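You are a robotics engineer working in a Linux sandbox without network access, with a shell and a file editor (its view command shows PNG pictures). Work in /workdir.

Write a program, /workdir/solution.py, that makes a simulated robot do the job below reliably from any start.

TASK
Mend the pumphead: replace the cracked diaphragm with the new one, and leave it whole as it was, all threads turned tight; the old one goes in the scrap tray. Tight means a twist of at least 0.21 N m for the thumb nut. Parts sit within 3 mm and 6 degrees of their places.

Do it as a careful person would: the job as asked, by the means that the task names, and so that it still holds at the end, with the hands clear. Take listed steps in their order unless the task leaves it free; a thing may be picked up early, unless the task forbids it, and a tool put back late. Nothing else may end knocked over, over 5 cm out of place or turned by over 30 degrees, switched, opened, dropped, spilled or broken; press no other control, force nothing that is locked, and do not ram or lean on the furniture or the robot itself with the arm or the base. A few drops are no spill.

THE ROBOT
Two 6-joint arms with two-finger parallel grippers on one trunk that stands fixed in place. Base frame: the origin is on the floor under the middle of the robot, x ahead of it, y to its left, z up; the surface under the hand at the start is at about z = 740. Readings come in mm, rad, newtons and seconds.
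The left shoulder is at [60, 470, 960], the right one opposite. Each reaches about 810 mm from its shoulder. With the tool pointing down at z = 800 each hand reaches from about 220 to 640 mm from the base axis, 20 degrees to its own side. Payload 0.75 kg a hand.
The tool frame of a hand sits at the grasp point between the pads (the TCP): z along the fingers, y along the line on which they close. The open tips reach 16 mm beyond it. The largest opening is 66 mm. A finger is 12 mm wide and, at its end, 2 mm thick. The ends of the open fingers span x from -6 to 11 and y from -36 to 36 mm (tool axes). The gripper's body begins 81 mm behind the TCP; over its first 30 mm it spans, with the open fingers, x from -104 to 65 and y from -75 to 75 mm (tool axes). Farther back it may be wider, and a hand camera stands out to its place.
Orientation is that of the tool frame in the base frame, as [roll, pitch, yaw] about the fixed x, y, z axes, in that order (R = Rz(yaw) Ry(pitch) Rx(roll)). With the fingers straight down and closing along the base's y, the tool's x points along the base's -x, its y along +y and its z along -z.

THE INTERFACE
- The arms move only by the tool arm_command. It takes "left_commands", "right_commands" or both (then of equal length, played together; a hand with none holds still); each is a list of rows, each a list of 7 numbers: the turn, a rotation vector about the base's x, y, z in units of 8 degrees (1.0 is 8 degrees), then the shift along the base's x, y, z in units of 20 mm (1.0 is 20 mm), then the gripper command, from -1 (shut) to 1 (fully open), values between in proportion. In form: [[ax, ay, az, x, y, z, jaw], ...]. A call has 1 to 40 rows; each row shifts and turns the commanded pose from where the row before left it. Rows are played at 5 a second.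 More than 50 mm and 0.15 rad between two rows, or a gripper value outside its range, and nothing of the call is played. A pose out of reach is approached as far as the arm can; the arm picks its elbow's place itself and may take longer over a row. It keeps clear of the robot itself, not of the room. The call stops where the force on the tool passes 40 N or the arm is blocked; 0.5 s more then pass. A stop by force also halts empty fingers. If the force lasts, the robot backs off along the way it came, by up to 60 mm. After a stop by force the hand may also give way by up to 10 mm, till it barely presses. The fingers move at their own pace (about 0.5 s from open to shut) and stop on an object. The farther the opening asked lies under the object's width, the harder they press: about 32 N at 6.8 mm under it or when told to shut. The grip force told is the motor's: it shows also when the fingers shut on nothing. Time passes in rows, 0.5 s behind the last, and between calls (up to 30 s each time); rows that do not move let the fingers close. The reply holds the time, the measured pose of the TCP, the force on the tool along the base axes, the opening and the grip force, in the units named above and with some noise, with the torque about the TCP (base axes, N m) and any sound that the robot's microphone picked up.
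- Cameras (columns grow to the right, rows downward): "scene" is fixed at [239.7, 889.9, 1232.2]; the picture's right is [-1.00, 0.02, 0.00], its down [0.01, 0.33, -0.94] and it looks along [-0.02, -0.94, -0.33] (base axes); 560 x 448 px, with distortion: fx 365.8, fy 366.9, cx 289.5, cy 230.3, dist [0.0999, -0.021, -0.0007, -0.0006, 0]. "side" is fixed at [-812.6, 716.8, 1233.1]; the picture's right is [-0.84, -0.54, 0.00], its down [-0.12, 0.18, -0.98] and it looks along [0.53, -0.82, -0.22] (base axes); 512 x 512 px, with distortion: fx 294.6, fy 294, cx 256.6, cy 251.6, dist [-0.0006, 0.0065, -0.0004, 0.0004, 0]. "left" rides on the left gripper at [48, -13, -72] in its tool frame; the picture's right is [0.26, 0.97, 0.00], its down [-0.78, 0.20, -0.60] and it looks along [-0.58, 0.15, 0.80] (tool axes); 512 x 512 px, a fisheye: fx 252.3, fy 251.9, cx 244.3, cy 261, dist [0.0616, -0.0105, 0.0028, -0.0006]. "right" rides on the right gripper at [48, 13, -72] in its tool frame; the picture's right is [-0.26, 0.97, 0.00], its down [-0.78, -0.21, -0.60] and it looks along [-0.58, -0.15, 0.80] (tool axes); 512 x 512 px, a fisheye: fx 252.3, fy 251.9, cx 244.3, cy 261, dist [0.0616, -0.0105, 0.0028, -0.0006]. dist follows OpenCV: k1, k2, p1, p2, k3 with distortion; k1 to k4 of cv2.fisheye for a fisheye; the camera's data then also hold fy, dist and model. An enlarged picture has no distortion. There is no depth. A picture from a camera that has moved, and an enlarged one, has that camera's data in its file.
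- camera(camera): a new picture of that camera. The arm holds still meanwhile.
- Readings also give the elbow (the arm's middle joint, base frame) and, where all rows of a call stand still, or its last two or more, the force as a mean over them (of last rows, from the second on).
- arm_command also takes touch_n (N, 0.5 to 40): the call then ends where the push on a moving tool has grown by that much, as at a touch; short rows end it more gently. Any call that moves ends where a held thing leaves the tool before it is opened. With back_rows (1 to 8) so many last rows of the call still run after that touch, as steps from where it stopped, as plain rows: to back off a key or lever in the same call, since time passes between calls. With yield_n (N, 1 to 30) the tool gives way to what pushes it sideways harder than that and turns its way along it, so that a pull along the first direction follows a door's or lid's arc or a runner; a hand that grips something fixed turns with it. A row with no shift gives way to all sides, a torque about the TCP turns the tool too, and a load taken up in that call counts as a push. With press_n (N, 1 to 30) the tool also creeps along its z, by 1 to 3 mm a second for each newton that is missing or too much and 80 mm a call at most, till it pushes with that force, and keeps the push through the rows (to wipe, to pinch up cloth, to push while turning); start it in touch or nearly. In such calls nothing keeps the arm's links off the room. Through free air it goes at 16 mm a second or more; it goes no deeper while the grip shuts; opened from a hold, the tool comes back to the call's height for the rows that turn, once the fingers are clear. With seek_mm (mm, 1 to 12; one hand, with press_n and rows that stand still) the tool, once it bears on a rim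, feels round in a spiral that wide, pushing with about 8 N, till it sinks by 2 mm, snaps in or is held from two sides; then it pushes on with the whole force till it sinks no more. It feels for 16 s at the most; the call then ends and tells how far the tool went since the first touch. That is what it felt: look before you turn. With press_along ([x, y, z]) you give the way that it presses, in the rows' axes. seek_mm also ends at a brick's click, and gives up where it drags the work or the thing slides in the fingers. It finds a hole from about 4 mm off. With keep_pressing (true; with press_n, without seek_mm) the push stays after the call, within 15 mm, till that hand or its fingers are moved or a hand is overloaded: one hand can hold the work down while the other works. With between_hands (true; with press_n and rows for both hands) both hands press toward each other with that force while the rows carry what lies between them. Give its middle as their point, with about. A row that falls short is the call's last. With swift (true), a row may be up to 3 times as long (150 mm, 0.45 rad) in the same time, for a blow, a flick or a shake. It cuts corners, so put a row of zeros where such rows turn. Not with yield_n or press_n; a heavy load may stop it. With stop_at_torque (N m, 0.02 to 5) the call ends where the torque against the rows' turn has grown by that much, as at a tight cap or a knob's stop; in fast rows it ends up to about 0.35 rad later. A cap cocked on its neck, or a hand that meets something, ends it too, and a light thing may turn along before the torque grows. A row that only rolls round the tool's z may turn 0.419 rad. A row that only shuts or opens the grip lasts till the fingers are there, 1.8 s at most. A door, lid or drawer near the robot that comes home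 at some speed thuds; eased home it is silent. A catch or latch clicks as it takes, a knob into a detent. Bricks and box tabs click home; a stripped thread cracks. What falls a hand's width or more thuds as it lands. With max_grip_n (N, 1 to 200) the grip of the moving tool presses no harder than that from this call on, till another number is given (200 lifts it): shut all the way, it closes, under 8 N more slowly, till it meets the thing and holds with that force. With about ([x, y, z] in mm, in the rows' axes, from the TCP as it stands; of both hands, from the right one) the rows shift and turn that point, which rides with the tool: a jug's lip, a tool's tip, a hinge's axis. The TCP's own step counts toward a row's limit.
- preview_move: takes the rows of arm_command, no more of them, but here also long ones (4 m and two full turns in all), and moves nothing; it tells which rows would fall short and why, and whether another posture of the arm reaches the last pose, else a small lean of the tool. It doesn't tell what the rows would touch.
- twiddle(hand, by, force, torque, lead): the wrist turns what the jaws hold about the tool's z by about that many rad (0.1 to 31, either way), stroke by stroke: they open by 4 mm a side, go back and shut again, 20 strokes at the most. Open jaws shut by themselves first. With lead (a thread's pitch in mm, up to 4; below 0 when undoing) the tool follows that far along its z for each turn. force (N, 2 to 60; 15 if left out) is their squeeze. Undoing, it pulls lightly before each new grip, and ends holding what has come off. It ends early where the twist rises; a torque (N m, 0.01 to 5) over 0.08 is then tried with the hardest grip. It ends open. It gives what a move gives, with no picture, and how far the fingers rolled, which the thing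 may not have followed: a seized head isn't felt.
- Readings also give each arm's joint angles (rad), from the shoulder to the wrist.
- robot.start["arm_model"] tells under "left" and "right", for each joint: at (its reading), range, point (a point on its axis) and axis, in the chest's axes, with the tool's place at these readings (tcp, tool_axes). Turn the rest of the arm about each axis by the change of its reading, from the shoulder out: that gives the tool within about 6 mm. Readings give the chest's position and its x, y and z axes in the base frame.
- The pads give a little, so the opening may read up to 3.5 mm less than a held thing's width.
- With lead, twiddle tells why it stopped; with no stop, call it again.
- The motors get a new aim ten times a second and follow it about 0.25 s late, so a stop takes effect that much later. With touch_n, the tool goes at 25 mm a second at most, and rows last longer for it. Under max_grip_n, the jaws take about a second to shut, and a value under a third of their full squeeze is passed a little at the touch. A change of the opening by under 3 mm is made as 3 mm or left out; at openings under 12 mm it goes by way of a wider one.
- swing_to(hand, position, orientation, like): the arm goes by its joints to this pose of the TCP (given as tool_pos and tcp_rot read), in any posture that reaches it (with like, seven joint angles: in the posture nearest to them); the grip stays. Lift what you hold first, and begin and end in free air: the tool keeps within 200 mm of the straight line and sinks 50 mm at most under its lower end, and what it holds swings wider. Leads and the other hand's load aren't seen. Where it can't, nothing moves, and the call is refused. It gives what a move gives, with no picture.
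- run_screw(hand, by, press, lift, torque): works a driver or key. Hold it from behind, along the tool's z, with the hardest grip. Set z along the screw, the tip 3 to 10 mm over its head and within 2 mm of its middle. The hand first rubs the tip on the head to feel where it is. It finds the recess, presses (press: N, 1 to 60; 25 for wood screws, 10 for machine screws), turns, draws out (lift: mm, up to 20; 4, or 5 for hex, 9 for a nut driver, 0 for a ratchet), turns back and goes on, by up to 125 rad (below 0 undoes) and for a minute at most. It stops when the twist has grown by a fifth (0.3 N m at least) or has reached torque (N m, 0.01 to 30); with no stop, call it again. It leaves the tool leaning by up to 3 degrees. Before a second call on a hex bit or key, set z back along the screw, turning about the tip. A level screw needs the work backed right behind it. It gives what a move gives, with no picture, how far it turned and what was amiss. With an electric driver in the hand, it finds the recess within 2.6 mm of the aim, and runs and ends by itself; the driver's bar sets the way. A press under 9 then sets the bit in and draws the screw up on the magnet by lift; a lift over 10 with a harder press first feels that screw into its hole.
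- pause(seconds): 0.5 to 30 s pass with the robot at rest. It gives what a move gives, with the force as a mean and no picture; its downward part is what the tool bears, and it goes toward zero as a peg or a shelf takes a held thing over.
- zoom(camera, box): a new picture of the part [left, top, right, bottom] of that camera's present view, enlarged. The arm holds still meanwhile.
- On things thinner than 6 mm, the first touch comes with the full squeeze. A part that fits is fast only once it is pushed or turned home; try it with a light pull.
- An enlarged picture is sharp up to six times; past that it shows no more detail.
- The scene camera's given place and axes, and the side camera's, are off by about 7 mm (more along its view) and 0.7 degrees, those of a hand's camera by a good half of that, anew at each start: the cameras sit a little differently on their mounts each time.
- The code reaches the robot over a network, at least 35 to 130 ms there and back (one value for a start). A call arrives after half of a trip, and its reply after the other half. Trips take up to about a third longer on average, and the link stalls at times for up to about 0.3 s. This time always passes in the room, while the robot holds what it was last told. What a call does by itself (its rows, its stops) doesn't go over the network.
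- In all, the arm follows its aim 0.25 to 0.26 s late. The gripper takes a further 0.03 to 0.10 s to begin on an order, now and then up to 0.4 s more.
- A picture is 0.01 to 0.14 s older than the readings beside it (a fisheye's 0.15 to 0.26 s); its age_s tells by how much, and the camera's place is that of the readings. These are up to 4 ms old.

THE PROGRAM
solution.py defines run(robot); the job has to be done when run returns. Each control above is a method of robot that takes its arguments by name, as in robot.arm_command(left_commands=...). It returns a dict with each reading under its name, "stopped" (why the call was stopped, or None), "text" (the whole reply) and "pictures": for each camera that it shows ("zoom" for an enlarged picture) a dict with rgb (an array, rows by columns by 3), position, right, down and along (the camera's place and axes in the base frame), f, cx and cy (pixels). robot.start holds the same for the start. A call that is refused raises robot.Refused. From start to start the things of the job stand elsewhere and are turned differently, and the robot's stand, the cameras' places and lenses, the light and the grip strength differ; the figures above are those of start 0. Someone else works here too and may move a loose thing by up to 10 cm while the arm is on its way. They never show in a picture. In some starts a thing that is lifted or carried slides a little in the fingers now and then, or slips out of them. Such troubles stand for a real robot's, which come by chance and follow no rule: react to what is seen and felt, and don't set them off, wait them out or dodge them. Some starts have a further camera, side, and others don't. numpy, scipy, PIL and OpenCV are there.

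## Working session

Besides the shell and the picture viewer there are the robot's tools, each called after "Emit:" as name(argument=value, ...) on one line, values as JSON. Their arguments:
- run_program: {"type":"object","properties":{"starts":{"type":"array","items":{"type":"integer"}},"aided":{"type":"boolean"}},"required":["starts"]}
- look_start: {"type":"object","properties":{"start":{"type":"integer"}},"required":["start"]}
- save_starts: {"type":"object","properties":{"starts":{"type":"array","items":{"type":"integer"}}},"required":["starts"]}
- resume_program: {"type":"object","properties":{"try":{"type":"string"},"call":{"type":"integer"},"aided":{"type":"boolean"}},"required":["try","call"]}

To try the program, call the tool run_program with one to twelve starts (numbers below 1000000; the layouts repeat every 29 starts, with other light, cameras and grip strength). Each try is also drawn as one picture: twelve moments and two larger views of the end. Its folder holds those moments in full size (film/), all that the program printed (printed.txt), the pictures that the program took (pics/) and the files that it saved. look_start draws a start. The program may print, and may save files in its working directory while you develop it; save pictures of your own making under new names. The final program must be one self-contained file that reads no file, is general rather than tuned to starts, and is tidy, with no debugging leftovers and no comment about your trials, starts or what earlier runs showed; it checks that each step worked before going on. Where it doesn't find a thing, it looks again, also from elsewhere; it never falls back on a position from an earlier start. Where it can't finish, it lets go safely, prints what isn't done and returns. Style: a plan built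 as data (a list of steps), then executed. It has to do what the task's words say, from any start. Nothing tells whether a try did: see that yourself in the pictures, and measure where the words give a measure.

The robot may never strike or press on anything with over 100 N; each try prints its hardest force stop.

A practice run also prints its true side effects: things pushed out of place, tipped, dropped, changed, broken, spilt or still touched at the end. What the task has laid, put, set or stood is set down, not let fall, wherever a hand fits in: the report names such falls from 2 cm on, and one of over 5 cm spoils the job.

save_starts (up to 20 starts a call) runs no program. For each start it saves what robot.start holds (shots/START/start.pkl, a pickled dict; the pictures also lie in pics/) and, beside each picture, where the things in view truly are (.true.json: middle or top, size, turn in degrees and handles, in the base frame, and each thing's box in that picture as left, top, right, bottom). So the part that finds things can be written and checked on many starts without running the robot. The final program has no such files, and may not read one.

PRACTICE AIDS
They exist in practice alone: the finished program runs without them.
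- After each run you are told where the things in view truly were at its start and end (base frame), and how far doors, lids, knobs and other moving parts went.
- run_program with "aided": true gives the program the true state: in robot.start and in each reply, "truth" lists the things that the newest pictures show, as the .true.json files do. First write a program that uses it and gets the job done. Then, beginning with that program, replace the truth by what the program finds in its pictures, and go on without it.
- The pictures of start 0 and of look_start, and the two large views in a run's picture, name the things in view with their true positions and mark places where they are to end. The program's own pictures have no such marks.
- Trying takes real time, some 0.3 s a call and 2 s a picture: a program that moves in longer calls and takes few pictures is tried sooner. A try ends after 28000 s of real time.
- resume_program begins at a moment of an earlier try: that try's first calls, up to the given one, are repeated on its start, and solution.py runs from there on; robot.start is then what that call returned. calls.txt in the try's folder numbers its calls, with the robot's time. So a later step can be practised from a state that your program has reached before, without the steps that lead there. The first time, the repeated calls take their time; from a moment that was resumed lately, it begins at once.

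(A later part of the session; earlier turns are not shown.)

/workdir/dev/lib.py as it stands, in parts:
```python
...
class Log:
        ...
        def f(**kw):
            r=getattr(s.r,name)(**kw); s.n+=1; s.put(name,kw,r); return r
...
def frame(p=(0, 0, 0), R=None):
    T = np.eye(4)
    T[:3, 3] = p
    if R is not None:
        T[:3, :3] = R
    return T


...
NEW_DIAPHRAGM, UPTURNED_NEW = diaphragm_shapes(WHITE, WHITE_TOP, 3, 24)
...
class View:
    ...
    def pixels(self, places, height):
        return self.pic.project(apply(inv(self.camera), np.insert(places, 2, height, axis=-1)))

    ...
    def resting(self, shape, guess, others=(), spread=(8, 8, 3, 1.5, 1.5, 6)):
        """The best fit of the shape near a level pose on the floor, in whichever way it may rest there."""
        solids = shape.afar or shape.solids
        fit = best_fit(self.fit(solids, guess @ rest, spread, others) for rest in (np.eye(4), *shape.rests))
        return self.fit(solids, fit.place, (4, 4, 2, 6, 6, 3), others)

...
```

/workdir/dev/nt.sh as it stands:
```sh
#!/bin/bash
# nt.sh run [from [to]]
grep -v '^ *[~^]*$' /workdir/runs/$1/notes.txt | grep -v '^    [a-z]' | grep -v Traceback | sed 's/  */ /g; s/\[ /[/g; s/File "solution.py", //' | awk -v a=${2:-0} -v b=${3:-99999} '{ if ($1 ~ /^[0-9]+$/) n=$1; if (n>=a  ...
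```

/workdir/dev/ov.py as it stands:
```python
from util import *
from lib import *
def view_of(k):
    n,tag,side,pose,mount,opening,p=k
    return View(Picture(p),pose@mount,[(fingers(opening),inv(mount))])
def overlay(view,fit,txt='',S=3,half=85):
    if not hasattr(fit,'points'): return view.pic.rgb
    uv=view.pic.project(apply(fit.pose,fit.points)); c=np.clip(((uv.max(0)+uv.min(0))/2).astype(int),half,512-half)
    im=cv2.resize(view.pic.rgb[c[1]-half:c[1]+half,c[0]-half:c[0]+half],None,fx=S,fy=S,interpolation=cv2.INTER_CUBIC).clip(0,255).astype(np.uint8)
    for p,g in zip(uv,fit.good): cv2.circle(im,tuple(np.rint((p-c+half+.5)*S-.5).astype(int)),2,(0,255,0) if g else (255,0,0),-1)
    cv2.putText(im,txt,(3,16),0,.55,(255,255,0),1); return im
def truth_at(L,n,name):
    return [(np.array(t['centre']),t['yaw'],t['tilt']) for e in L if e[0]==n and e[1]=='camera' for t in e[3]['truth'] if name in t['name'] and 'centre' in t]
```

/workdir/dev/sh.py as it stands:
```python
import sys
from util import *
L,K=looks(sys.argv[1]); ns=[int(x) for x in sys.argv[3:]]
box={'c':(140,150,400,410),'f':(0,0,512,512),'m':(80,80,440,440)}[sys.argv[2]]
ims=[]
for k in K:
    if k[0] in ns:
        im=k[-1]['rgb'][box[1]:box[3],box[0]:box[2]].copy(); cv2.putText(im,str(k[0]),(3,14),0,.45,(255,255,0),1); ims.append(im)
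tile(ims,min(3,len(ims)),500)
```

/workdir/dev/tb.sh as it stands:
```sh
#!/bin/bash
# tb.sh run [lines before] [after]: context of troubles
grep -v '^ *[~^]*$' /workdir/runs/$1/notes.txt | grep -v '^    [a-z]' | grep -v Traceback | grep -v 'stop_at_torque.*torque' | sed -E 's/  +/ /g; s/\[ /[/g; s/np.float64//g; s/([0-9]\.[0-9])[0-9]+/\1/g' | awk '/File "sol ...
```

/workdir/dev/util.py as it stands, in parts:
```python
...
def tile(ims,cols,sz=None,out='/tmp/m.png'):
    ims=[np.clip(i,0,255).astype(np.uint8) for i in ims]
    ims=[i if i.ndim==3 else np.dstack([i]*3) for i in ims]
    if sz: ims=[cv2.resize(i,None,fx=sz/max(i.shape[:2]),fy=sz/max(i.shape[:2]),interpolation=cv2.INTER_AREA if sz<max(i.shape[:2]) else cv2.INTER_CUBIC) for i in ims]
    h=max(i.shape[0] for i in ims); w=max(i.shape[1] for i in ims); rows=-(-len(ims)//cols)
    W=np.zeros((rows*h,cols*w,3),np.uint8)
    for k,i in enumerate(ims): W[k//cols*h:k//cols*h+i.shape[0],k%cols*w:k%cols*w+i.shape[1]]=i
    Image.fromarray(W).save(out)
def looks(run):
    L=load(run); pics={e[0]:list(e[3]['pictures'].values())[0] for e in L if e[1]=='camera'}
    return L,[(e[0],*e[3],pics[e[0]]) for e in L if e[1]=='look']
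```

Emit:
run_program(starts=[13,15,19,21,22,23,24,25,27,28], aided=true)

```text
start 13: the program ran to its end; ended at 1239 s after 730 calls; force stops 0; side effects: none; picture: runs/028_start13/film.png
truly, at the start (base frame, mm): new diaphragm middle [277.0, 58.0, 752.0], turned -46.0 degrees; valve plate middle [382.0, -30.0, 844.0], turned -90.0 degrees; head cover middle [382.0, -30.0, 862.0], turned -90.0 degrees; thumb nut middle [382.0, 9.0, 878.0], turned -90.0 degrees; thumb nut middle [382.0, -69.0, 878.0], turned -90.0 degrees; scrap tray top [392.0, -265.0, 744.0], turned 90.0 degrees; scrap tray middle [392.0, -265.0, 752.0], turned -90.0 degrees; spare pump middle [382.0, -70.0, 810.0], turned -90.0 degrees; spares block middle [382.0, 140.0, 748.0], turned -90.0 degrees; cold pack middle [352.0, -440.0, 748.0], turned -95.0 degrees; sample case middle [462.0, -440.0, 749.0], turned -86.0 degrees; blue lead middle [309.0, 323.0, 743.0]; blue plug middle [403.0, 299.0, 746.0], turned 90.0 degrees; brown mailer left inner wall middle [369.0, -556.0, 741.0], turned to 0.0 degrees (shut 90.0, open 0.0); blue plug middle [403.0, 346.0, 746.0], turned 90.0 degrees; leaflet middle [635.0, 22.0, 873.0], turned -97.0 degrees
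truly, at the end (base frame, mm): new diaphragm middle [382.0, -30.0, 833.0], turned 69.0 degrees; valve plate middle [382.0, -29.0, 844.0], turned -90.0 degrees; head cover middle [382.0, -30.0, 862.0], turned -90.0 degrees; thumb nut middle [381.0, 9.0, 878.0], turned -12.0 degrees; thumb nut middle [381.0, -69.0, 878.0], turned -26.0 degrees; cracked diaphragm middle [394.0, -266.0, 756.0], turned -74.0 degrees; scrap tray top [392.0, -265.0, 744.0], turned 90.0 degrees; cold pack middle [352.0, -440.0, 748.0], turned -95.0 degrees; blue lead middle [309.0, 418.0, 743.0]; blue plug middle [403.0, 394.0, 746.0], turned 90.0 degrees; blue plug middle [403.0, 441.0, 746.0], turned 90.0 degrees; blue plug middle [403.0, 346.0, 746.0], turned 90.0 degrees; blue lead middle [309.0, 323.0, 743.0]; blue plug middle [403.0, 488.0, 746.0], turned 90.0 degrees; blue plug middle [403.0, 299.0, 746.0], turned 90.0 degrees; sample case middle [462.0, -440.0, 749.0], turned -86.0 degrees
truly, parts that move: brown mailer left inner wall turns from 90 (shut) to 0 (open) degrees: 0 at the start, 0 to 0 on the way, 0 at the end; brown mailer left wall top turns from 90 (shut) to 0 (open) degrees: 0 at the start, 0 to 0 on the way, 0 at the end; brown mailer left outer wall turns from 90 (shut) to 0 (open) degrees: -0 at the start, -0 to -0 on the way, -0 at the end; brown mailer left front ear turns from 90 (shut) to 0 (open) degrees: -0 at the start, -0 to -0 on the way, -0 at the end; brown mailer left lid wing turns from 90 (shut) to 0 (open) degrees: 0 at the start, 0 to 0 on the way, 0 at the end; brown mailer left back ear turns from 90 (shut) to 0 (open) degrees: 0 at the start, 0 to 0 on the way, 0 at the end
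DONE

start 15: the program ran to its end; ended at 1568 s after 937 calls; force stops 0; side effects: none; picture: runs/028_start15/film.png
truly, at the start (base frame, mm): new diaphragm middle [456.0, 37.0, 752.0], turned -158.0 degrees; valve plate middle [432.0, -80.0, 844.0], turned -90.0 degrees; head cover middle [432.0, -80.0, 862.0], turned -90.0 degrees; thumb nut middle [432.0, -41.0, 878.0], turned -90.0 degrees; thumb nut middle [432.0, -119.0, 878.0], turned -90.0 degrees; scrap tray top [442.0, -315.0, 744.0], turned 90.0 degrees; scrap tray middle [442.0, -315.0, 752.0], turned -90.0 degrees; spare pump middle [432.0, -120.0, 810.0], turned -90.0 degrees; blue lead middle [359.0, 273.0, 743.0]; blue plug middle [453.0, 249.0, 746.0], turned 90.0 degrees; spares block middle [552.0, 69.0, 748.0], turned -76.0 degrees; cold pack middle [402.0, -490.0, 748.0], turned -95.0 degrees; blue plug middle [453.0, 296.0, 746.0], turned 90.0 degrees; sample case middle [512.0, -490.0, 749.0], turned -86.0 degrees; blue plug middle [453.0, 344.0, 746.0], turned 90.0 degrees; blue lead middle [359.0, 368.0, 743.0]
truly, at the end (base frame, mm): new diaphragm middle [432.0, -80.0, 833.0], turned 139.0 degrees; valve plate middle [433.0, -79.0, 844.0], turned -90.0 degrees; head cover middle [433.0, -79.0, 862.0], turned -90.0 degrees; thumb nut middle [432.0, -41.0, 878.0], turned -23.0 degrees; thumb nut middle [432.0, -119.0, 878.0], turned -20.0 degrees; cracked diaphragm middle [444.0, -314.0, 756.0], turned -75.0 degrees; scrap tray top [442.0, -315.0, 744.0], turned 90.0 degrees; blue lead middle [359.0, 368.0, 743.0]; cold pack middle [402.0, -490.0, 748.0], turned -95.0 degrees; blue plug middle [453.0, 391.0, 746.0], turned 90.0 degrees; blue plug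 middle [453.0, 438.0, 746.0], turned 90.0 degrees; blue plug middle [453.0, 344.0, 746.0], turned 90.0 degrees; scrap tray middle [442.0, -315.0, 752.0], turned -90.0 degrees; blue lead middle [359.0, 273.0, 743.0]; blue plug middle [453.0, 296.0, 746.0], turned 90.0 degrees; blue plug middle [453.0, 249.0, 746.0], turned 90.0 degrees
truly, parts that move: brown mailer left inner wall turns from 90 (shut) to 0 (open) degrees: 0 at the start, 0 to 0 on the way, 0 at the end; brown mailer left wall top turns from 90 (shut) to 0 (open) degrees: 0 at the start, 0 to 0 on the way, 0 at the end; brown mailer left front ear turns from 90 (shut) to 0 (open) degrees: -0 at the start, -0 to -0 on the way, -0 at the end
Trouble while trying to unscrew the motor-side nut: stopped in row 26 (right hand): the held thing left the tool; the commanded pose is now the measured one.
Trouble while trying to lift off the head cover: the head cover slid toward the fingertips.
Trouble while trying to put back the head cover: stopped in row 4 (right hand): the held thing left the tool; the commanded pose is now the measured one.
DONE

start 19: the program ran to its end; ended at 1582 s after 619 calls; force stops 0; side effects: none; picture: runs/028_start19/film.png
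truly, at the start (base frame, mm): new diaphragm middle [327.0, -7.0, 752.0], turned 133.0 degrees; valve plate middle [432.0, -80.0, 844.0], turned -90.0 degrees; head cover middle [432.0, -80.0, 862.0], turned -90.0 degrees; thumb nut middle [432.0, -41.0, 878.0], turned -90.0 degrees; thumb nut middle [432.0, -119.0, 878.0], turned -90.0 degrees; scrap tray top [442.0, -315.0, 744.0], turned 90.0 degrees; scrap tray middle [442.0, -315.0, 752.0], turned -90.0 degrees; cold pack middle [402.0, -490.0, 748.0], turned -95.0 degrees; sample case middle [512.0, -490.0, 749.0], turned -86.0 degrees; spare pump middle [432.0, -120.0, 810.0], turned -90.0 degrees; spares block middle [432.0, 90.0, 748.0], turned -90.0 degrees; brown mailer left inner wall middle [419.0, -606.0, 741.0], turned to 0.0 degrees (shut 90.0, open 0.0); brown mailer left wall top middle [419.0, -640.0, 741.0], turned to 0.0 degrees (shut 90.0, open 0.0); blue lead middle [359.0, 273.0, 743.0]; blue plug middle [453.0, 249.0, 746.0], turned 90.0 degrees; brown mailer left outer wall middle [419.0, -675.0, 741.0], turned to -0.0 degrees (shut 90.0, open 0.0)
truly, at the end (base frame, mm): new diaphragm middle [327.0, -7.0, 752.0], turned 133.0 degrees; valve plate middle [502.0, -83.0, 756.0], turned -89.0 degrees; head cover middle [312.0, -170.0, 748.0], turned -90.0 degrees; thumb nut middle [322.0, -299.0, 748.0], turned 167.0 degrees; thumb nut middle [553.0, -220.0, 748.0], turned 166.0 degrees; cracked diaphragm middle [432.0, -80.0, 833.0], turned -90.0 degrees; scrap tray top [442.0, -315.0, 744.0], turned 90.0 degrees; spare pump middle [432.0, -120.0, 810.0], turned -90.0 degrees; leaflet middle [780.0, -156.0, 873.0], turned -83.0 degrees; blue lead middle [359.0, 368.0, 743.0]; scrap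 tray middle [442.0, -315.0, 752.0], turned -90.0 degrees; spares block middle [432.0, 90.0, 748.0], turned -90.0 degrees; blue plug middle [453.0, 391.0, 746.0], turned 90.0 degrees; blue plug middle [453.0, 438.0, 746.0], turned 90.0 degrees; blue plug middle [453.0, 344.0, 746.0], turned 90.0 degrees; blue lead middle [359.0, 273.0, 743.0]
truly, parts that move: brown mailer left inner wall turns from 90 (shut) to 0 (open) degrees: 0 at the start, 0 to 0 on the way, 0 at the end; brown mailer left wall top turns from 90 (shut) to 0 (open) degrees: 0 at the start, 0 to 0 on the way, 0 at the end; brown mailer left outer wall turns from 90 (shut) to 0 (open) degrees: -0 at the start, -0 to -0 on the way, -0 at the end; brown mailer left front ear turns from 90 (shut) to 0 (open) degrees: -0 at the start, -0 to -0 on the way, -0 at the end
Trouble while trying to unscrew the outer nut: stopped in row 31 (right hand): the held thing left the tool; the commanded pose is now the measured one.
Trouble while trying to lift off the valve plate: stopped in row 6 (right hand): the held thing left the tool; the commanded pose is now the measured one.
Trouble while trying to lift off the valve plate: the valve plate is not in sight.
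Trouble while trying to lift off the valve plate: the valve plate is not in sight.
Trouble while trying to lift off the valve plate: the valve plate is not in sight.
Trouble while trying to lift off the valve plate: the valve plate is not in sight.
Trouble while trying to lift off the valve plate: the valve plate is not in sight.
GAVE UP lift off valve plate

start 21: the program ran to its end; ended at 1316 s after 782 calls; force stops 0; side effects: none; picture: runs/028_start21/film.png
truly, at the start (base frame, mm): new diaphragm middle [321.0, -54.0, 752.0], turned -123.0 degrees; valve plate middle [432.0, -80.0, 844.0], turned -90.0 degrees; head cover middle [432.0, -80.0, 862.0], turned -90.0 degrees; thumb nut middle [432.0, -41.0, 878.0], turned -90.0 degrees; thumb nut middle [432.0, -119.0, 878.0], turned -90.0 degrees; scrap tray top [442.0, -315.0, 744.0], turned 90.0 degrees; scrap tray middle [442.0, -315.0, 752.0], turned -90.0 degrees; spares block middle [432.0, 90.0, 748.0], turned -90.0 degrees; spare pump middle [432.0, -120.0, 810.0], turned -90.0 degrees; cold pack middle [402.0, -490.0, 748.0], turned -95.0 degrees; sample case middle [512.0, -490.0, 749.0], turned -86.0 degrees; blue plug middle [453.0, 249.0, 746.0], turned 90.0 degrees; blue lead middle [359.0, 273.0, 743.0]; brown mailer left inner wall middle [419.0, -606.0, 741.0], turned to 0.0 degrees (shut 90.0, open 0.0); blue plug middle [453.0, 296.0, 746.0], turned 90.0 degrees; brown mailer left wall top middle [419.0, -640.0, 741.0], turned to 0.0 degrees (shut 90.0, open 0.0)
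truly, at the end (base frame, mm): new diaphragm middle [431.0, -79.0, 833.0], turned -138.0 degrees; valve plate middle [432.0, -79.0, 844.0], turned -89.0 degrees; head cover middle [431.0, -79.0, 862.0], turned -89.0 degrees; thumb nut middle [430.0, -41.0, 878.0], turned -27.0 degrees; thumb nut middle [431.0, -119.0, 878.0], turned -15.0 degrees; cracked diaphragm middle [445.0, -315.0, 756.0], turned -90.0 degrees; scrap tray top [442.0, -315.0, 744.0], turned 90.0 degrees; blue lead middle [359.0, 368.0, 743.0]; cold pack middle [402.0, -490.0, 748.0], turned -95.0 degrees; blue plug middle [453.0, 391.0, 746.0], turned 90.0 degrees; blue plug middle [453.0, 438.0, 746.0], turned 90.0 degrees; blue lead middle [359.0, 273.0, 743.0]; blue plug middle [453.0, 344.0, 746.0], turned 90.0 degrees; scrap tray middle [442.0, -315.0, 752.0], turned -90.0 degrees; blue plug middle [453.0, 296.0, 746.0], turned 90.0 degrees; blue plug middle [453.0, 249.0, 746.0], turned 90.0 degrees
truly, parts that move: brown mailer left inner wall turns from 90 (shut) to 0 (open) degrees: 0 at the start, 0 to 0 on the way, 0 at the end; brown mailer left wall top turns from 90 (shut) to 0 (open) degrees: 0 at the start, 0 to 0 on the way, 0 at the end; brown mailer left front ear turns from 90 (shut) to 0 (open) degrees: -0 at the start, -0 to -0 on the way, -0 at the end
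DONE

start 22: the program ran to its end; ended at 1042 s after 648 calls; force stops 0; side effects: dp nut0 is still touched; picture: runs/028_start22/film.png
truly, at the start (base frame, mm): new diaphragm middle [371.0, -14.0, 752.0], turned -121.0 degrees; valve plate middle [482.0, -80.0, 844.0], turned -90.0 degrees; head cover middle [482.0, -80.0, 862.0], turned -90.0 degrees; thumb nut middle [482.0, -41.0, 878.0], turned -90.0 degrees; thumb nut middle [482.0, -119.0, 878.0], turned -90.0 degrees; scrap tray top [492.0, -315.0, 744.0], turned 90.0 degrees; scrap tray middle [492.0, -315.0, 752.0], turned -90.0 degrees; spares block middle [482.0, 90.0, 748.0], turned -90.0 degrees; cold pack middle [452.0, -490.0, 748.0], turned -95.0 degrees; spare pump middle [482.0, -120.0, 810.0], turned -90.0 degrees; blue lead middle [409.0, 273.0, 743.0]; sample case middle [562.0, -490.0, 749.0], turned -86.0 degrees; blue plug middle [503.0, 249.0, 746.0], turned 90.0 degrees; brown mailer left inner wall middle [469.0, -606.0, 741.0], turned to 0.0 degrees (shut 90.0, open 0.0)
truly, at the end (base frame, mm): new diaphragm middle [481.0, -80.0, 833.0], turned -151.0 degrees; valve plate middle [481.0, -80.0, 844.0], turned -90.0 degrees; head cover middle [481.0, -80.0, 862.0], turned -90.0 degrees; thumb nut middle [328.0, -404.0, 1016.0], turned -150.0 degrees; thumb nut middle [376.0, -279.0, 748.0], turned -173.0 degrees; cracked diaphragm middle [493.0, -315.0, 756.0], turned -90.0 degrees; scrap tray top [492.0, -315.0, 744.0], turned 90.0 degrees; blue lead middle [409.0, 368.0, 743.0]; cold pack middle [452.0, -490.0, 748.0], turned -95.0 degrees; blue lead middle [409.0, 273.0, 743.0]; blue plug middle [503.0, 391.0, 746.0], turned 90.0 degrees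; blue plug middle [503.0, 438.0, 746.0], turned 90.0 degrees; scrap tray middle [492.0, -315.0, 752.0], turned -90.0 degrees; blue plug middle [503.0, 344.0, 746.0], turned 90.0 degrees; blue plug middle [503.0, 296.0, 746.0], turned 90.0 degrees; blue plug middle [503.0, 249.0, 746.0], turned 90.0 degrees
truly, parts that move: brown mailer left inner wall turns from 90 (shut) to 0 (open) degrees: 0 at the start, 0 to 0 on the way, 0 at the end; brown mailer left wall top turns from 90 (shut) to 0 (open) degrees: 0 at the start, 0 to 0 on the way, 0 at the end; brown mailer left front ear turns from 90 (shut) to 0 (open) degrees: -0 at the start, -0 to -0 on the way, -0 at the end; brown mailer left outer wall turns from 90 (shut) to 0 (open) degrees: -0 at the start, -0 to -0 on the way, -0 at the end; brown mailer left back ear turns from 90 (shut) to 0 (open) degrees: 0 at the start, 0 to 0 on the way, 0 at the end
Trouble while trying to screw on the outer nut: the outer nut sits badly in the fingers.
Trouble while trying to screw on the outer nut: there is no room for the outer nut.
Trouble while trying to screw on the outer nut: there is no room for the outer nut.
Trouble while trying to screw on the outer nut: there is no room for the outer nut.
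Trouble while trying to screw on the outer nut: there is no room for the outer nut.
Trouble while trying to screw on the outer nut: there is no room for the outer nut.
GAVE UP screw on outer nut

start 23: the program ran to its end; ended at 1542 s after 669 calls; force stops 0; side effects: none; picture: runs/028_start23/film.png
truly, at the start (base frame, mm): new diaphragm middle [318.0, 309.0, 752.0], turned -92.0 degrees; valve plate middle [382.0, 70.0, 844.0], turned -90.0 degrees; head cover middle [382.0, 70.0, 862.0], turned -90.0 degrees; thumb nut middle [382.0, 109.0, 878.0], turned -90.0 degrees; thumb nut middle [382.0, 31.0, 878.0], turned -90.0 degrees; scrap tray top [392.0, -165.0, 744.0], turned 90.0 degrees; spare pump middle [382.0, 30.0, 810.0], turned -90.0 degrees; spares block middle [382.0, 240.0, 748.0], turned -90.0 degrees; scrap tray middle [392.0, -165.0, 752.0], turned -90.0 degrees; blue plug middle [403.0, 399.0, 746.0], turned 90.0 degrees; blue plug middle [403.0, 446.0, 746.0], turned 90.0 degrees; blue lead middle [309.0, 423.0, 743.0]; blue plug middle [403.0, 494.0, 746.0], turned 90.0 degrees; cold pack middle [352.0, -340.0, 748.0], turned -95.0 degrees; blue lead middle [309.0, 518.0, 743.0]; blue plug middle [403.0, 541.0, 746.0], turned 90.0 degrees
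truly, at the end (base frame, mm): new diaphragm middle [318.0, 309.0, 752.0], turned -92.0 degrees; valve plate middle [382.0, 70.0, 844.0], turned -90.0 degrees; head cover middle [382.0, 70.0, 862.0], turned -90.0 degrees; thumb nut middle [382.0, 109.0, 878.0], turned -90.0 degrees; thumb nut middle [382.0, 31.0, 878.0], turned -90.0 degrees; scrap tray top [392.0, -165.0, 744.0], turned 90.0 degrees; cold pack middle [352.0, -340.0, 748.0], turned -95.0 degrees; brown mailer left inner wall middle [369.0, -456.0, 741.0], turned to 0.0 degrees (shut 90.0, open 0.0); spares block middle [382.0, 240.0, 748.0], turned -90.0 degrees; brown mailer left wall top middle [369.0, -490.0, 741.0], turned to 0.0 degrees (shut 90.0, open 0.0); leaflet middle [704.0, -63.0, 873.0], turned -106.0 degrees; sample case middle [462.0, -340.0, 749.0], turned -86.0 degrees; brown mailer left outer wall middle [369.0, -525.0, 741.0], turned to -0.0 degrees (shut 90.0, open 0.0); brown mailer left front ear middle [280.0, -534.0, 741.0], turned to -0.0 degrees (shut 90.0, open 0.0); spare pump middle [382.0, 30.0, 810.0], turned -90.0 degrees; brown mailer left back ear middle [459.0, -534.0, 741.0], turned to 0.0 degrees (shut 90.0, open 0.0)
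truly, parts that move: brown mailer left inner wall turns from 90 (shut) to 0 (open) degrees: 0 at the start, 0 to 0 on the way, 0 at the end; brown mailer left wall top turns from 90 (shut) to 0 (open) degrees: 0 at the start, 0 to 0 on the way, 0 at the end; brown mailer left outer wall turns from 90 (shut) to 0 (open) degrees: -0 at the start, -0 to -0 on the way, -0 at the end; brown mailer left front ear turns from 90 (shut) to 0 (open) degrees: -0 at the start, -0 to -0 on the way, -0 at the end; brown mailer left back ear turns from 90 (shut) to 0 (open) degrees: 0 at the start, 0 to 0 on the way, 0 at the end; brown mailer front wall turns from 90 (shut) to 0 (open) degrees: 0 at the start, 0 to 0 on the way, 0 at the end
Trouble while trying to look over the bench: the new diaphragm is not in sight.
Trouble while trying to look over the bench: the new diaphragm is not in sight.
Trouble while trying to look over the bench: the new diaphragm is not in sight.
Trouble while trying to look over the bench: the new diaphragm is not in sight.
Trouble while trying to look over the bench: the new diaphragm is not in sight.
Trouble while trying to look over the bench: the new diaphragm is not in sight.
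GAVE UP look over bench

start 24: the program ran to its end; ended at 1316 s after 796 calls; force stops 0; side effects: none; picture: runs/028_start24/film.png
truly, at the start (base frame, mm): new diaphragm middle [356.0, 327.0, 752.0], turned 114.0 degrees; valve plate middle [432.0, 70.0, 844.0], turned -90.0 degrees; head cover middle [432.0, 70.0, 862.0], turned -90.0 degrees; thumb nut middle [432.0, 109.0, 878.0], turned -90.0 degrees; thumb nut middle [432.0, 31.0, 878.0], turned -90.0 degrees; scrap tray top [442.0, -165.0, 744.0], turned 90.0 degrees; spare pump middle [432.0, 30.0, 810.0], turned -90.0 degrees; spares block middle [432.0, 240.0, 748.0], turned -90.0 degrees; scrap tray middle [442.0, -165.0, 752.0], turned -90.0 degrees; blue lead middle [358.0, 423.0, 743.0]; blue plug middle [453.0, 400.0, 746.0], turned 90.0 degrees; blue plug middle [453.0, 446.0, 746.0], turned 90.0 degrees; cold pack middle [402.0, -340.0, 748.0], turned -95.0 degrees
truly, at the end (base frame, mm): new diaphragm middle [431.0, 71.0, 833.0], turned -52.0 degrees; valve plate middle [432.0, 69.0, 844.0], turned -90.0 degrees; head cover middle [432.0, 70.0, 862.0], turned -90.0 degrees; thumb nut middle [432.0, 109.0, 878.0], turned -24.0 degrees; thumb nut middle [432.0, 31.0, 878.0], turned -10.0 degrees; cracked diaphragm middle [442.0, -165.0, 756.0], turned 176.0 degrees; scrap tray top [442.0, -165.0, 744.0], turned 90.0 degrees; blue lead middle [358.0, 423.0, 743.0]; cold pack middle [402.0, -340.0, 748.0], turned -95.0 degrees; brown mailer left inner wall middle [420.0, -456.0, 741.0], turned to 0.0 degrees (shut 90.0, open 0.0); blue plug middle [453.0, 400.0, 746.0], turned 90.0 degrees; blue lead middle [358.0, 518.0, 743.0]; blue plug middle [453.0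, 446.0, 746.0], turned 90.0 degrees; brown mailer left wall top middle [420.0, -490.0, 741.0], turned to 0.0 degrees (shut 90.0, open 0.0); brown mailer left front ear middle [331.0, -534.0, 741.0], turned to -0.0 degrees (shut 90.0, open 0.0); blue plug middle [453.0, 495.0, 746.0], turned 90.0 degrees
truly, parts that move: brown mailer left inner wall turns from 90 (shut) to 0 (open) degrees: 0 at the start, 0 to 0 on the way, 0 at the end; brown mailer left wall top turns from 90 (shut) to 0 (open) degrees: 0 at the start, 0 to 0 on the way, 0 at the end; brown mailer left front ear turns from 90 (shut) to 0 (open) degrees: -0 at the start, -0 to -0 on the way, -0 at the end; brown mailer left outer wall turns from 90 (shut) to 0 (open) degrees: -0 at the start, -0 to -0 on the way, -0 at the end; brown mailer left back ear turns from 90 (shut) to 0 (open) degrees: 0 at the start, 0 to 0 on the way, 0 at the end
DONE

start 25: the program ran to its end; ended at 1361 s after 795 calls; force stops 0; side effects: none; picture: runs/028_start25/film.png
truly, at the start (base frame, mm): new diaphragm middle [447.0, 227.0, 752.0], turned -173.0 degrees; valve plate middle [382.0, 120.0, 844.0], turned -90.0 degrees; head cover middle [382.0, 120.0, 862.0], turned -90.0 degrees; thumb nut middle [382.0, 159.0, 878.0], turned -90.0 degrees; thumb nut middle [382.0, 81.0, 878.0], turned -90.0 degrees; scrap tray top [392.0, -115.0, 744.0], turned 90.0 degrees; spares block middle [382.0, 290.0, 748.0], turned -90.0 degrees; spare pump middle [382.0, 80.0, 810.0], turned -90.0 degrees; blue plug middle [403.0, 450.0, 746.0], turned 90.0 degrees; leaflet middle [625.0, 137.0, 873.0], turned -97.0 degrees; scrap tray middle [392.0, -115.0, 752.0], turned -90.0 degrees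; blue lead middle [308.0, 473.0, 743.0]; blue plug middle [403.0, 496.0, 746.0], turned 90.0 degrees; blue plug middle [403.0, 545.0, 746.0], turned 90.0 degrees; cold pack middle [352.0, -290.0, 748.0], turned -95.0 degrees; blue lead middle [308.0, 568.0, 743.0]
truly, at the end (base frame, mm): new diaphragm middle [382.0, 120.0, 833.0], turned 157.0 degrees; valve plate middle [382.0, 120.0, 844.0], turned -90.0 degrees; head cover middle [382.0, 121.0, 862.0], turned -90.0 degrees; thumb nut middle [382.0, 159.0, 878.0], turned -43.0 degrees; thumb nut middle [382.0, 81.0, 878.0], turned -17.0 degrees; cracked diaphragm middle [391.0, -113.0, 756.0], turned -180.0 degrees; scrap tray top [392.0, -115.0, 744.0], turned 90.0 degrees; brown mailer left inner wall middle [370.0, -406.0, 741.0], turned to 0.0 degrees (shut 90.0, open 0.0); brown mailer left wall top middle [370.0, -440.0, 741.0], turned to 0.0 degrees (shut 90.0, open 0.0); blue plug middle [403.0, 450.0, 746.0], turned 90.0 degrees; blue lead middle [308.0, 473.0, 743.0]; brown mailer left outer wall middle [370.0, -475.0, 741.0], turned to -0.0 degrees (shut 90.0, open 0.0); cold pack middle [352.0, -290.0, 748.0], turned -95.0 degrees; brown mailer left front ear middle [281.0, -484.0, 741.0], turned to -0.0 degrees (shut 90.0, open 0.0); blue plug middle [403.0, 496.0, 746.0], turned 90.0 degrees; spares block middle [382.0, 290.0, 748.0], turned -90.0 degrees
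truly, parts that move: brown mailer left inner wall turns from 90 (shut) to 0 (open) degrees: 0 at the start, 0 to 0 on the way, 0 at the end; brown mailer left wall top turns from 90 (shut) to 0 (open) degrees: 0 at the start, 0 to 0 on the way, 0 at the end; brown mailer left outer wall turns from 90 (shut) to 0 (open) degrees: -0 at the start, -0 to -0 on the way, -0 at the end; brown mailer left front ear turns from 90 (shut) to 0 (open) degrees: -0 at the start, -0 to -0 on the way, -0 at the end; brown mailer left back ear turns from 90 (shut) to 0 (open) degrees: 0 at the start, 0 to 0 on the way, 0 at the end; brown mailer front wall turns from 90 (shut) to 0 (open) degrees: 0 at the start, 0 to 0 on the way, 0 at the end
DONE

start 27: the program ran to its end; ended at 1577 s after 897 calls; force stops 0; side effects: none; picture: runs/028_start27/film.png
truly, at the start (base frame, mm): new diaphragm middle [436.0, 174.0, 752.0], turned -124.0 degrees; valve plate middle [382.0, 20.0, 844.0], turned -90.0 degrees; head cover middle [382.0, 20.0, 862.0], turned -90.0 degrees; thumb nut middle [382.0, 59.0, 878.0], turned -90.0 degrees; thumb nut middle [382.0, -19.0, 878.0], turned -90.0 degrees; scrap tray top [392.0, -215.0, 744.0], turned 90.0 degrees; spare pump middle [382.0, -20.0, 810.0], turned -90.0 degrees; scrap tray middle [392.0, -215.0, 752.0], turned -90.0 degrees; spares block middle [403.0, 217.0, 748.0], turned -99.0 degrees; cold pack middle [352.0, -390.0, 748.0], turned -95.0 degrees; sample case middle [462.0, -390.0, 749.0], turned -86.0 degrees; blue plug middle [403.0, 349.0, 746.0], turned 90.0 degrees; blue lead middle [309.0, 373.0, 743.0]; blue plug middle [403.0, 396.0, 746.0], turned 90.0 degrees; leaflet middle [667.0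, 114.0, 873.0], turned -95.0 degrees; blue plug middle [403.0, 444.0, 746.0], turned 90.0 degrees
truly, at the end (base frame, mm): new diaphragm middle [382.0, 20.0, 833.0], turned -108.0 degrees; valve plate middle [382.0, 20.0, 844.0], turned -90.0 degrees; head cover middle [382.0, 20.0, 862.0], turned -90.0 degrees; thumb nut middle [382.0, 59.0, 878.0], turned -90.0 degrees; thumb nut middle [382.0, -19.0, 878.0], turned -175.0 degrees; cracked diaphragm middle [396.0, -211.0, 757.0], turned 150.0 degrees; scrap tray top [392.0, -215.0, 744.0], turned 90.0 degrees; cold pack middle [352.0, -390.0, 748.0], turned -95.0 degrees; blue lead middle [309.0, 373.0, 743.0]; blue plug middle [403.0, 396.0, 746.0], turned 90.0 degrees; blue lead middle [309.0, 468.0, 743.0]; blue plug middle [403.0, 444.0, 746.0], turned 90.0 degrees; blue plug middle [403.0, 349.0, 746.0], turned 90.0 degrees; blue plug middle [403.0, 491.0, 746.0], turned 90.0 degrees; brown mailer left inner wall middle [369.0, -506.0, 741.0], turned to 0.0 degrees (shut 90.0, open 0.0); sample case middle [462.0, -390.0, 749.0], turned -86.0 degrees
truly, parts that move: brown mailer left inner wall turns from 90 (shut) to 0 (open) degrees: 0 at the start, 0 to 0 on the way, 0 at the end; brown mailer left wall top turns from 90 (shut) to 0 (open) degrees: 0 at the start, 0 to 0 on the way, 0 at the end; brown mailer left outer wall turns from 90 (shut) to 0 (open) degrees: -0 at the start, -0 to -0 on the way, -0 at the end; brown mailer left front ear turns from 90 (shut) to 0 (open) degrees: -0 at the start, -0 to -0 on the way, -0 at the end; brown mailer left back ear turns from 90 (shut) to 0 (open) degrees: 0 at the start, 0 to 0 on the way, 0 at the end
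Trouble while trying to unscrew the motor-side nut: stopped in row 8 (right hand): the held thing left the tool; the commanded pose is now the measured one.
Trouble while trying to put back the valve plate: the valve plate slid toward the fingertips.
DONE

start 28: the program ran to its end; ended at 1309 s after 782 calls; force stops 0; side effects: none; picture: runs/028_start28/film.png
truly, at the start (base frame, mm): new diaphragm middle [305.0, 289.0, 752.0], turned -45.0 degrees; valve plate middle [332.0, 20.0, 844.0], turned -90.0 degrees; head cover middle [332.0, 20.0, 862.0], turned -90.0 degrees; thumb nut middle [332.0, 59.0, 878.0], turned -90.0 degrees; thumb nut middle [332.0, -19.0, 878.0], turned -90.0 degrees; scrap tray top [342.0, -215.0, 744.0], turned 90.0 degrees; spare pump middle [332.0, -20.0, 810.0], turned -90.0 degrees; spares block middle [332.0, 190.0, 748.0], turned -90.0 degrees; leaflet middle [545.0, -51.0, 873.0], turned -90.0 degrees; scrap tray middle [342.0, -215.0, 752.0], turned -90.0 degrees; blue plug middle [353.0, 350.0, 746.0], turned 90.0 degrees; blue lead middle [258.0, 373.0, 743.0]
truly, at the end (base frame, mm): valve plate middle [333.0, 20.0, 844.0], turned -90.0 degrees; head cover middle [332.0, 21.0, 862.0], turned -90.0 degrees; thumb nut middle [332.0, 59.0, 878.0], turned -35.0 degrees; thumb nut middle [240.0, -42.0, 748.0], turned -63.0 degrees; cracked diaphragm middle [340.0, -213.0, 756.0], turned 120.0 degrees; scrap tray top [342.0, -215.0, 744.0], turned 90.0 degrees; spare pump middle [332.0, -20.0, 810.0], turned -90.0 degrees; cold pack middle [302.0, -390.0, 748.0], turned -95.0 degrees; leaflet middle [545.0, -51.0, 873.0], turned -90.0 degrees; sample case middle [412.0, -390.0, 749.0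], turned -86.0 degrees; brown mailer left inner wall middle [320.0, -506.0, 741.0], turned to 0.0 degrees (shut 90.0, open 0.0); spares block middle [332.0, 190.0, 748.0], turned -90.0 degrees; brown mailer left wall top middle [320.0, -540.0, 741.0], turned to 0.0 degrees (shut 90.0, open 0.0); scrap tray middle [342.0, -215.0, 752.0], turned -90.0 degrees; brown mailer left outer wall middle [320.0, -575.0, 741.0], turned to -0.0 degrees (shut 90.0, open 0.0); brown mailer left back ear middle [409.0, -584.0, 741.0], turned to 0.0 degrees (shut 90.0, open 0.0)
truly, parts that move: brown mailer left inner wall turns from 90 (shut) to 0 (open) degrees: 0 at the start, 0 to 0 on the way, 0 at the end; brown mailer left wall top turns from 90 (shut) to 0 (open) degrees: 0 at the start, 0 to 0 on the way, 0 at the end; brown mailer left outer wall turns from 90 (shut) to 0 (open) degrees: -0 at the start, -0 to -0 on the way, -0 at the end; brown mailer left back ear turns from 90 (shut) to 0 (open) degrees: 0 at the start, 0 to 0 on the way, 0 at the end; brown mailer left front ear turns from 90 (shut) to 0 (open) degrees: -0 at the start, -0 to -0 on the way, -0 at the end
Trouble while trying to unscrew the motor-side nut: stopped in row 6 (right hand): the held thing left the tool; the commanded pose is now the measured one.
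Trouble while trying to screw on the motor-side nut: no hand can get at the motor-side nut.
Trouble while trying to screw on the motor-side nut: no hand can get at the motor-side nut.
Trouble while trying to screw on the motor-side nut: no hand can get at the motor-side nut.
Trouble while trying to screw on the motor-side nut: no hand can get at the motor-side nut.
Trouble while trying to screw on the motor-side nut: no hand can get at the motor-side nut.
Trouble while trying to screw on the motor-side nut: no hand can get at the motor-side nut.
GAVE UP screw on motor-side nut
```

```bash
cd /workdir/dev; for r in 19 22 28; do echo "#### $r"; W=170 ./tb.sh 028_start$r 4 7 | head -34; done
```

```text
#### 19
265 pull 6.9 [-0.3 0.7 15.5] [7.0, 7.0, 1.1]
268 held outer nut 0.9 0.9 59 [-0.0 0.1 0.2 0.5 -0.0 -0. ] at [0.2 41.8 161.1 ] 3.0 true [0 41 170] y-9 t2 [121 -140 8] y166 t0
269 spot outer nut right 0.2 [-110. -220. 0. 0. 0. 120.0]
270 >> arm_command {} stopped in row 31 (right hand): the held thing left the tool; the commanded pose is now the measured one ['heard: thud']
TROUBLE move follow send play :  stopped in row 31 (right hand): the held thing le
280 check pump 0.8 377 [-0.3 -0.1 -0.1 -0.0 -0. -0.0]
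283 seen outer nut 0.9 47 [111.2 -140.7 8.6] 90.9
283 seen outer nut 0.8 87 [-107.4 -218.6 -1. ] 4.5
286 again outer nut 0.8 85 [-107.4 -218.3 -1.0] 3.2
299 examine outer nut False [(134, 1), (98, 1)] true [-110 -219 8] y167 t0 [121 -140 8] y166 t0
299 === STEP 4 lift off head cover 500 33
299 choose head cover 1.3 ('right', (0.0), (0.6))
--
349 sight valve plate 0.7 107 [0.2 0.4 94.5 ] 0.4 true [1 0 104] y-90 t0
356 held valve plate 0.9 0.9 136 [0.0 0.0 -0.1 0.1 -0.0 -0.0] at [0.1 0.9 147.9] 0.6 true [1 1 157] y-90 t0
356 spot valve plate right 2.4 [150. -250. 0. 0. 0. 0.]
357 >> arm_command {} stopped in row 6 (right hand): the held thing left the tool; the commanded pose is now the measured one ['heard: thud']
TROUBLE move follow send play :  stopped in row 6 (right hand): the held thing lef
366 check pump 0.7 153 [-0.8 -0.3 1.6 0.9 0.7 0.0]
375 seen valve plate 0.7 102 [67.0 -2.3 7.1 ] 13.3
378 again valve plate 0.9 56 [-4.5 62.8 0.1] 0.0
409 seen valve plate 0.9 24 [-71.4 68.3 -1.7] 1.6
TROUBLE carry_out recover locate seek :  the valve plate is not in sight
420 check pump 0.7 148 [-0.7 -0.5 2.0 1.0 0.6 0.0]
429 seen valve plate 0.7 107 [67.0 -2. 6.9] 13.3
432 again valve plate 0.8 55 [-5.5 62.5 -0.0] 0.0
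TROUBLE carry_out recover locate seek :  the valve plate is not in sight
471 check pump 0.7 150 [-0.4 -0.3 1.7 1.0 0.5 0.1 ]
480 seen valve plate 0.7 108 [67.2 -2.1 7.2] 13.4
483 again valve plate 0.9 56 [-5.2 62.1 0.6] 0.0
514 seen valve plate 0.8 30 [-71.6 72.6 -1.4] 2.0
TROUBLE carry_out recover locate seek :  the valve plate is not in sight
525 check pump 0.7 167 [-0.7 0.2 0.6 -0.6 0.6 0.1]
534 seen valve plate 0.7 105 [67.2 -2.1 7.0] 13.3
#### 22
625 held outer nut 0.0 0.6 37 [0.0 6.8 3.1 -13.6 0.0 -0. ] at [1.2 40.7 136.2] 9.5 true [2 40 144] y42 t18 [-106 -199 8] y-173 t0
625 stand [0. -0. 0.] [1.3 1.6 -1.2] [8.6, 8.2, 0.6]
629 held outer nut 0.0 0.8 53 [0.0 -3.7 1.3 12.3 0.0 0. ] at [-2.5 37.9 151. ] 4.0 true [-3 37 158] y40 t0 [-106 -199 8] y-173 t0
 f"the {nut.name} sits badly in the fingers")
TROUBLE carry_out screw_on stand_on_stud require :  the outer nut sits badly in the fingers
TROUBLE carry_out recover free_hands put_aside :  there is no room for the outer nut
TROUBLE carry_out recover free_hands put_aside :  there is no room for the outer nut
TROUBLE carry_out recover free_hands put_aside :  there is no room for the outer nut
TROUBLE carry_out recover free_hands put_aside :  there is no room for the outer nut
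TROUBLE carry_out recover free_hands put_aside :  there is no room for the outer nut
#### 28
151 pull 5.8 [1.2 1.1 13.5] [0.5, 0.9, -0.6]
155 held motor-side nut 0.9 0.9 60 [0.0 0.1 0.2 0.1 -0. -0. ] at [2.9 -37.1 167.2] 2.7 true [0 39 138] y-90 t0 [2 -37 176] y-17 t1
156 spot motor-side nut right 9.8 [-90. -180. 0. -0. -0. -105.0]
157 >> arm_command {} stopped in row 6 (right hand): the held thing left the tool; the commanded pose is now the measured one ['heard: thud, thud']
TROUBLE move follow send play :  stopped in row 6 (right hand): the held thing lef
166 check pump 0.8 442 [0.3 -0.2 -0.0 -0.1 -0.1 -0.1]
171 seen motor-side nut 0.7 57 [328.3 8.8 -0.7] 2.7
176 seen motor-side nut 0.6 63 [297.9 66.7 -1.4] 2.3
176 seen motor-side nut 0.6 42 [336.7 149.0 23.4] 91.5
176 seen motor-side nut 1.0 47 [0.5 40.7 129.4] 1.7
180 seen motor-side nut 0.7 77 [-91.9 -62.0 -0.1] 1.1
183 again motor-side nut 0.9 97 [-90.6 -60.9 1.7] 5.1
--
745 sight outer nut 0.7 69 [-0.2 39.5 130.0] 0.0 true [0 39 138] y-35 t0 [-92 -62 8] y-63 t0
745 === STEP 11 screw on motor-side nut 1183 49
745 choose motor-side nut inf None
745 choose motor-side nut inf None
TROUBLE screw_on stand_on_stud fetch require :  no hand can get at the motor-side nut
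754 check pump 0.9 450 [-0.3 -0.9 -0.4 -0.4 0.2 -0.1]
754 choose motor-side nut inf None
754 choose motor-side nut inf None
TROUBLE screw_on stand_on_stud fetch require :  no hand can get at the motor-side nut
761 check pump 0.9 453 [-0.0 -0.7 -0.2 -0.3 0.1 -0.1]
761 choose motor-side nut inf None
761 choose motor-side nut inf None
TROUBLE screw_on stand_on_stud fetch require :  no hand can get at the motor-side nut
768 check pump 0.9 445 [0.1 -0.5 -0.2 -0.4 0.2 -0.0]
768 choose motor-side nut inf None
768 choose motor-side nut inf None
TROUBLE screw_on stand_on_stud fetch require :  no hand can get at the motor-side nut
775 check pump 0.9 441 [0.1 -1.7 -0.4 -0.8 0.1 -0.0]
775 choose motor-side nut inf None
775 choose motor-side nut inf None
TROUBLE screw_on stand_on_stud fetch require :  no hand can get at the motor-side nut
```

```bash
cd /workdir/dev && W=150 ./nt.sh 028_start23 48 116 | grep -v "^ line\|fingers"; python3 sh.py 028_start23 f 58 65 78
```

```text
51 bearings left 0.77 330 [0.51 -0.74 -0.29 -0.4 -0.42 -0.2 ]
51 [-0.5 0.53 -5.59 -0.17 -0.3 -0.03] [-0. 0.18 -0.02 -0.38 0.02 -4.55]
51 seen scrap tray 0.87 201 [14.36 -236.41 -6.74] 4.55
56 again scrap tray 0.93 163 [9.46 -236.22 -1.58] 1.41
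56 seen new diaphragm 0.72 81 [-63.5 239.11 1.59] 0.29
61 again new diaphragm 0.57 79 [-63.57 239.56 6.04] 2.4
61 seen new diaphragm 0.67 81 [-63.73 238.4 1.92] 0.38
61 seen new diaphragm 0.57 69 [-63.11 238.32 3.6 ] 1.78
61 seen new diaphragm 0.57 68 [-64.18 238.42 2.82] 0.49
61 seen new diaphragm 0.64 78 [369.44 -199.45 0.19] 27.03
61 seen new diaphragm 0.7 84 [-63.88 239.85 0.89] 1.03
67 seen new diaphragm 0.74 85 [-64.29 240.93 0.29] 0.92
70 seen new diaphragm 0.67 95 [-63.23 239.08 5.16] 5.46
73 seen new diaphragm 0.77 87 [-63.47 240.7 -0.21] 1.34
89 seen new diaphragm 0.6 63 [-63.71 239.82 0.76] 0.93
94 seen new diaphragm 0.89 97 [-61.21 242.91 -0.91] 0.72
<run_path>.Trouble: the new diaphragm is not in sight
113 check pump 0.93 500 [-0.44 0.46 0.29 -0.04 -0.03 -0.1 ]
```

View /tmp/m.png

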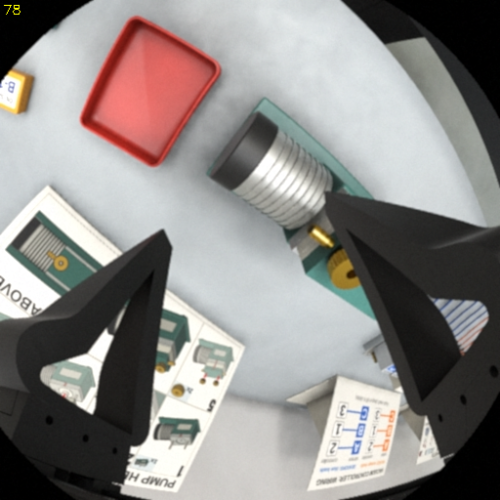

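```bash
cd /workdir/dev && cat > t62.py <<'EOF'
from ov import *
L,K=looks('028_start23'); ims=[]
for k in K:
    if k[0] in (61,67,73):
        v=view_of(k); f=v.resting(NEW_DIAPHRAGM,frame([-63.5,239,0])); ims.append(overlay(v,f,f'{k[0]} {f.share:.2f}',S=4,half=60)); print(v.pic.grey, v.pic.rgb[tuple(v.pixels(np.array([-63.5+17,239]),13).astype(int)[::-1])], v.pic.rgb[tuple(v.pixels(np.array([-63.5,239]),25).astype(int)[::-1])],v.pic.rgb[tuple(v.pixels(np.array([-63.5,279]),0).astype(int)[::-1])])
L,K=looks('028_start19')
for k in K:
    if k[0] in (375,378,):
        ims.append(k[-1]['rgb'])
L,K=looks('028_start28')
ims+=[k[-1]['rgb'] for k in K if k[0]==183]
tile(ims,3,480)
EOF
python3 t62.py
```

```text
[195. 203. 205.] [255. 255. 255.] [254. 255. 255.] [214. 222. 224.]
[185. 193. 194.] [255. 255. 255.] [254. 254. 254.] [248. 251. 250.]
[150. 155. 154.] [251. 253. 250.] [252. 253. 251.] [236. 240. 240.]
```

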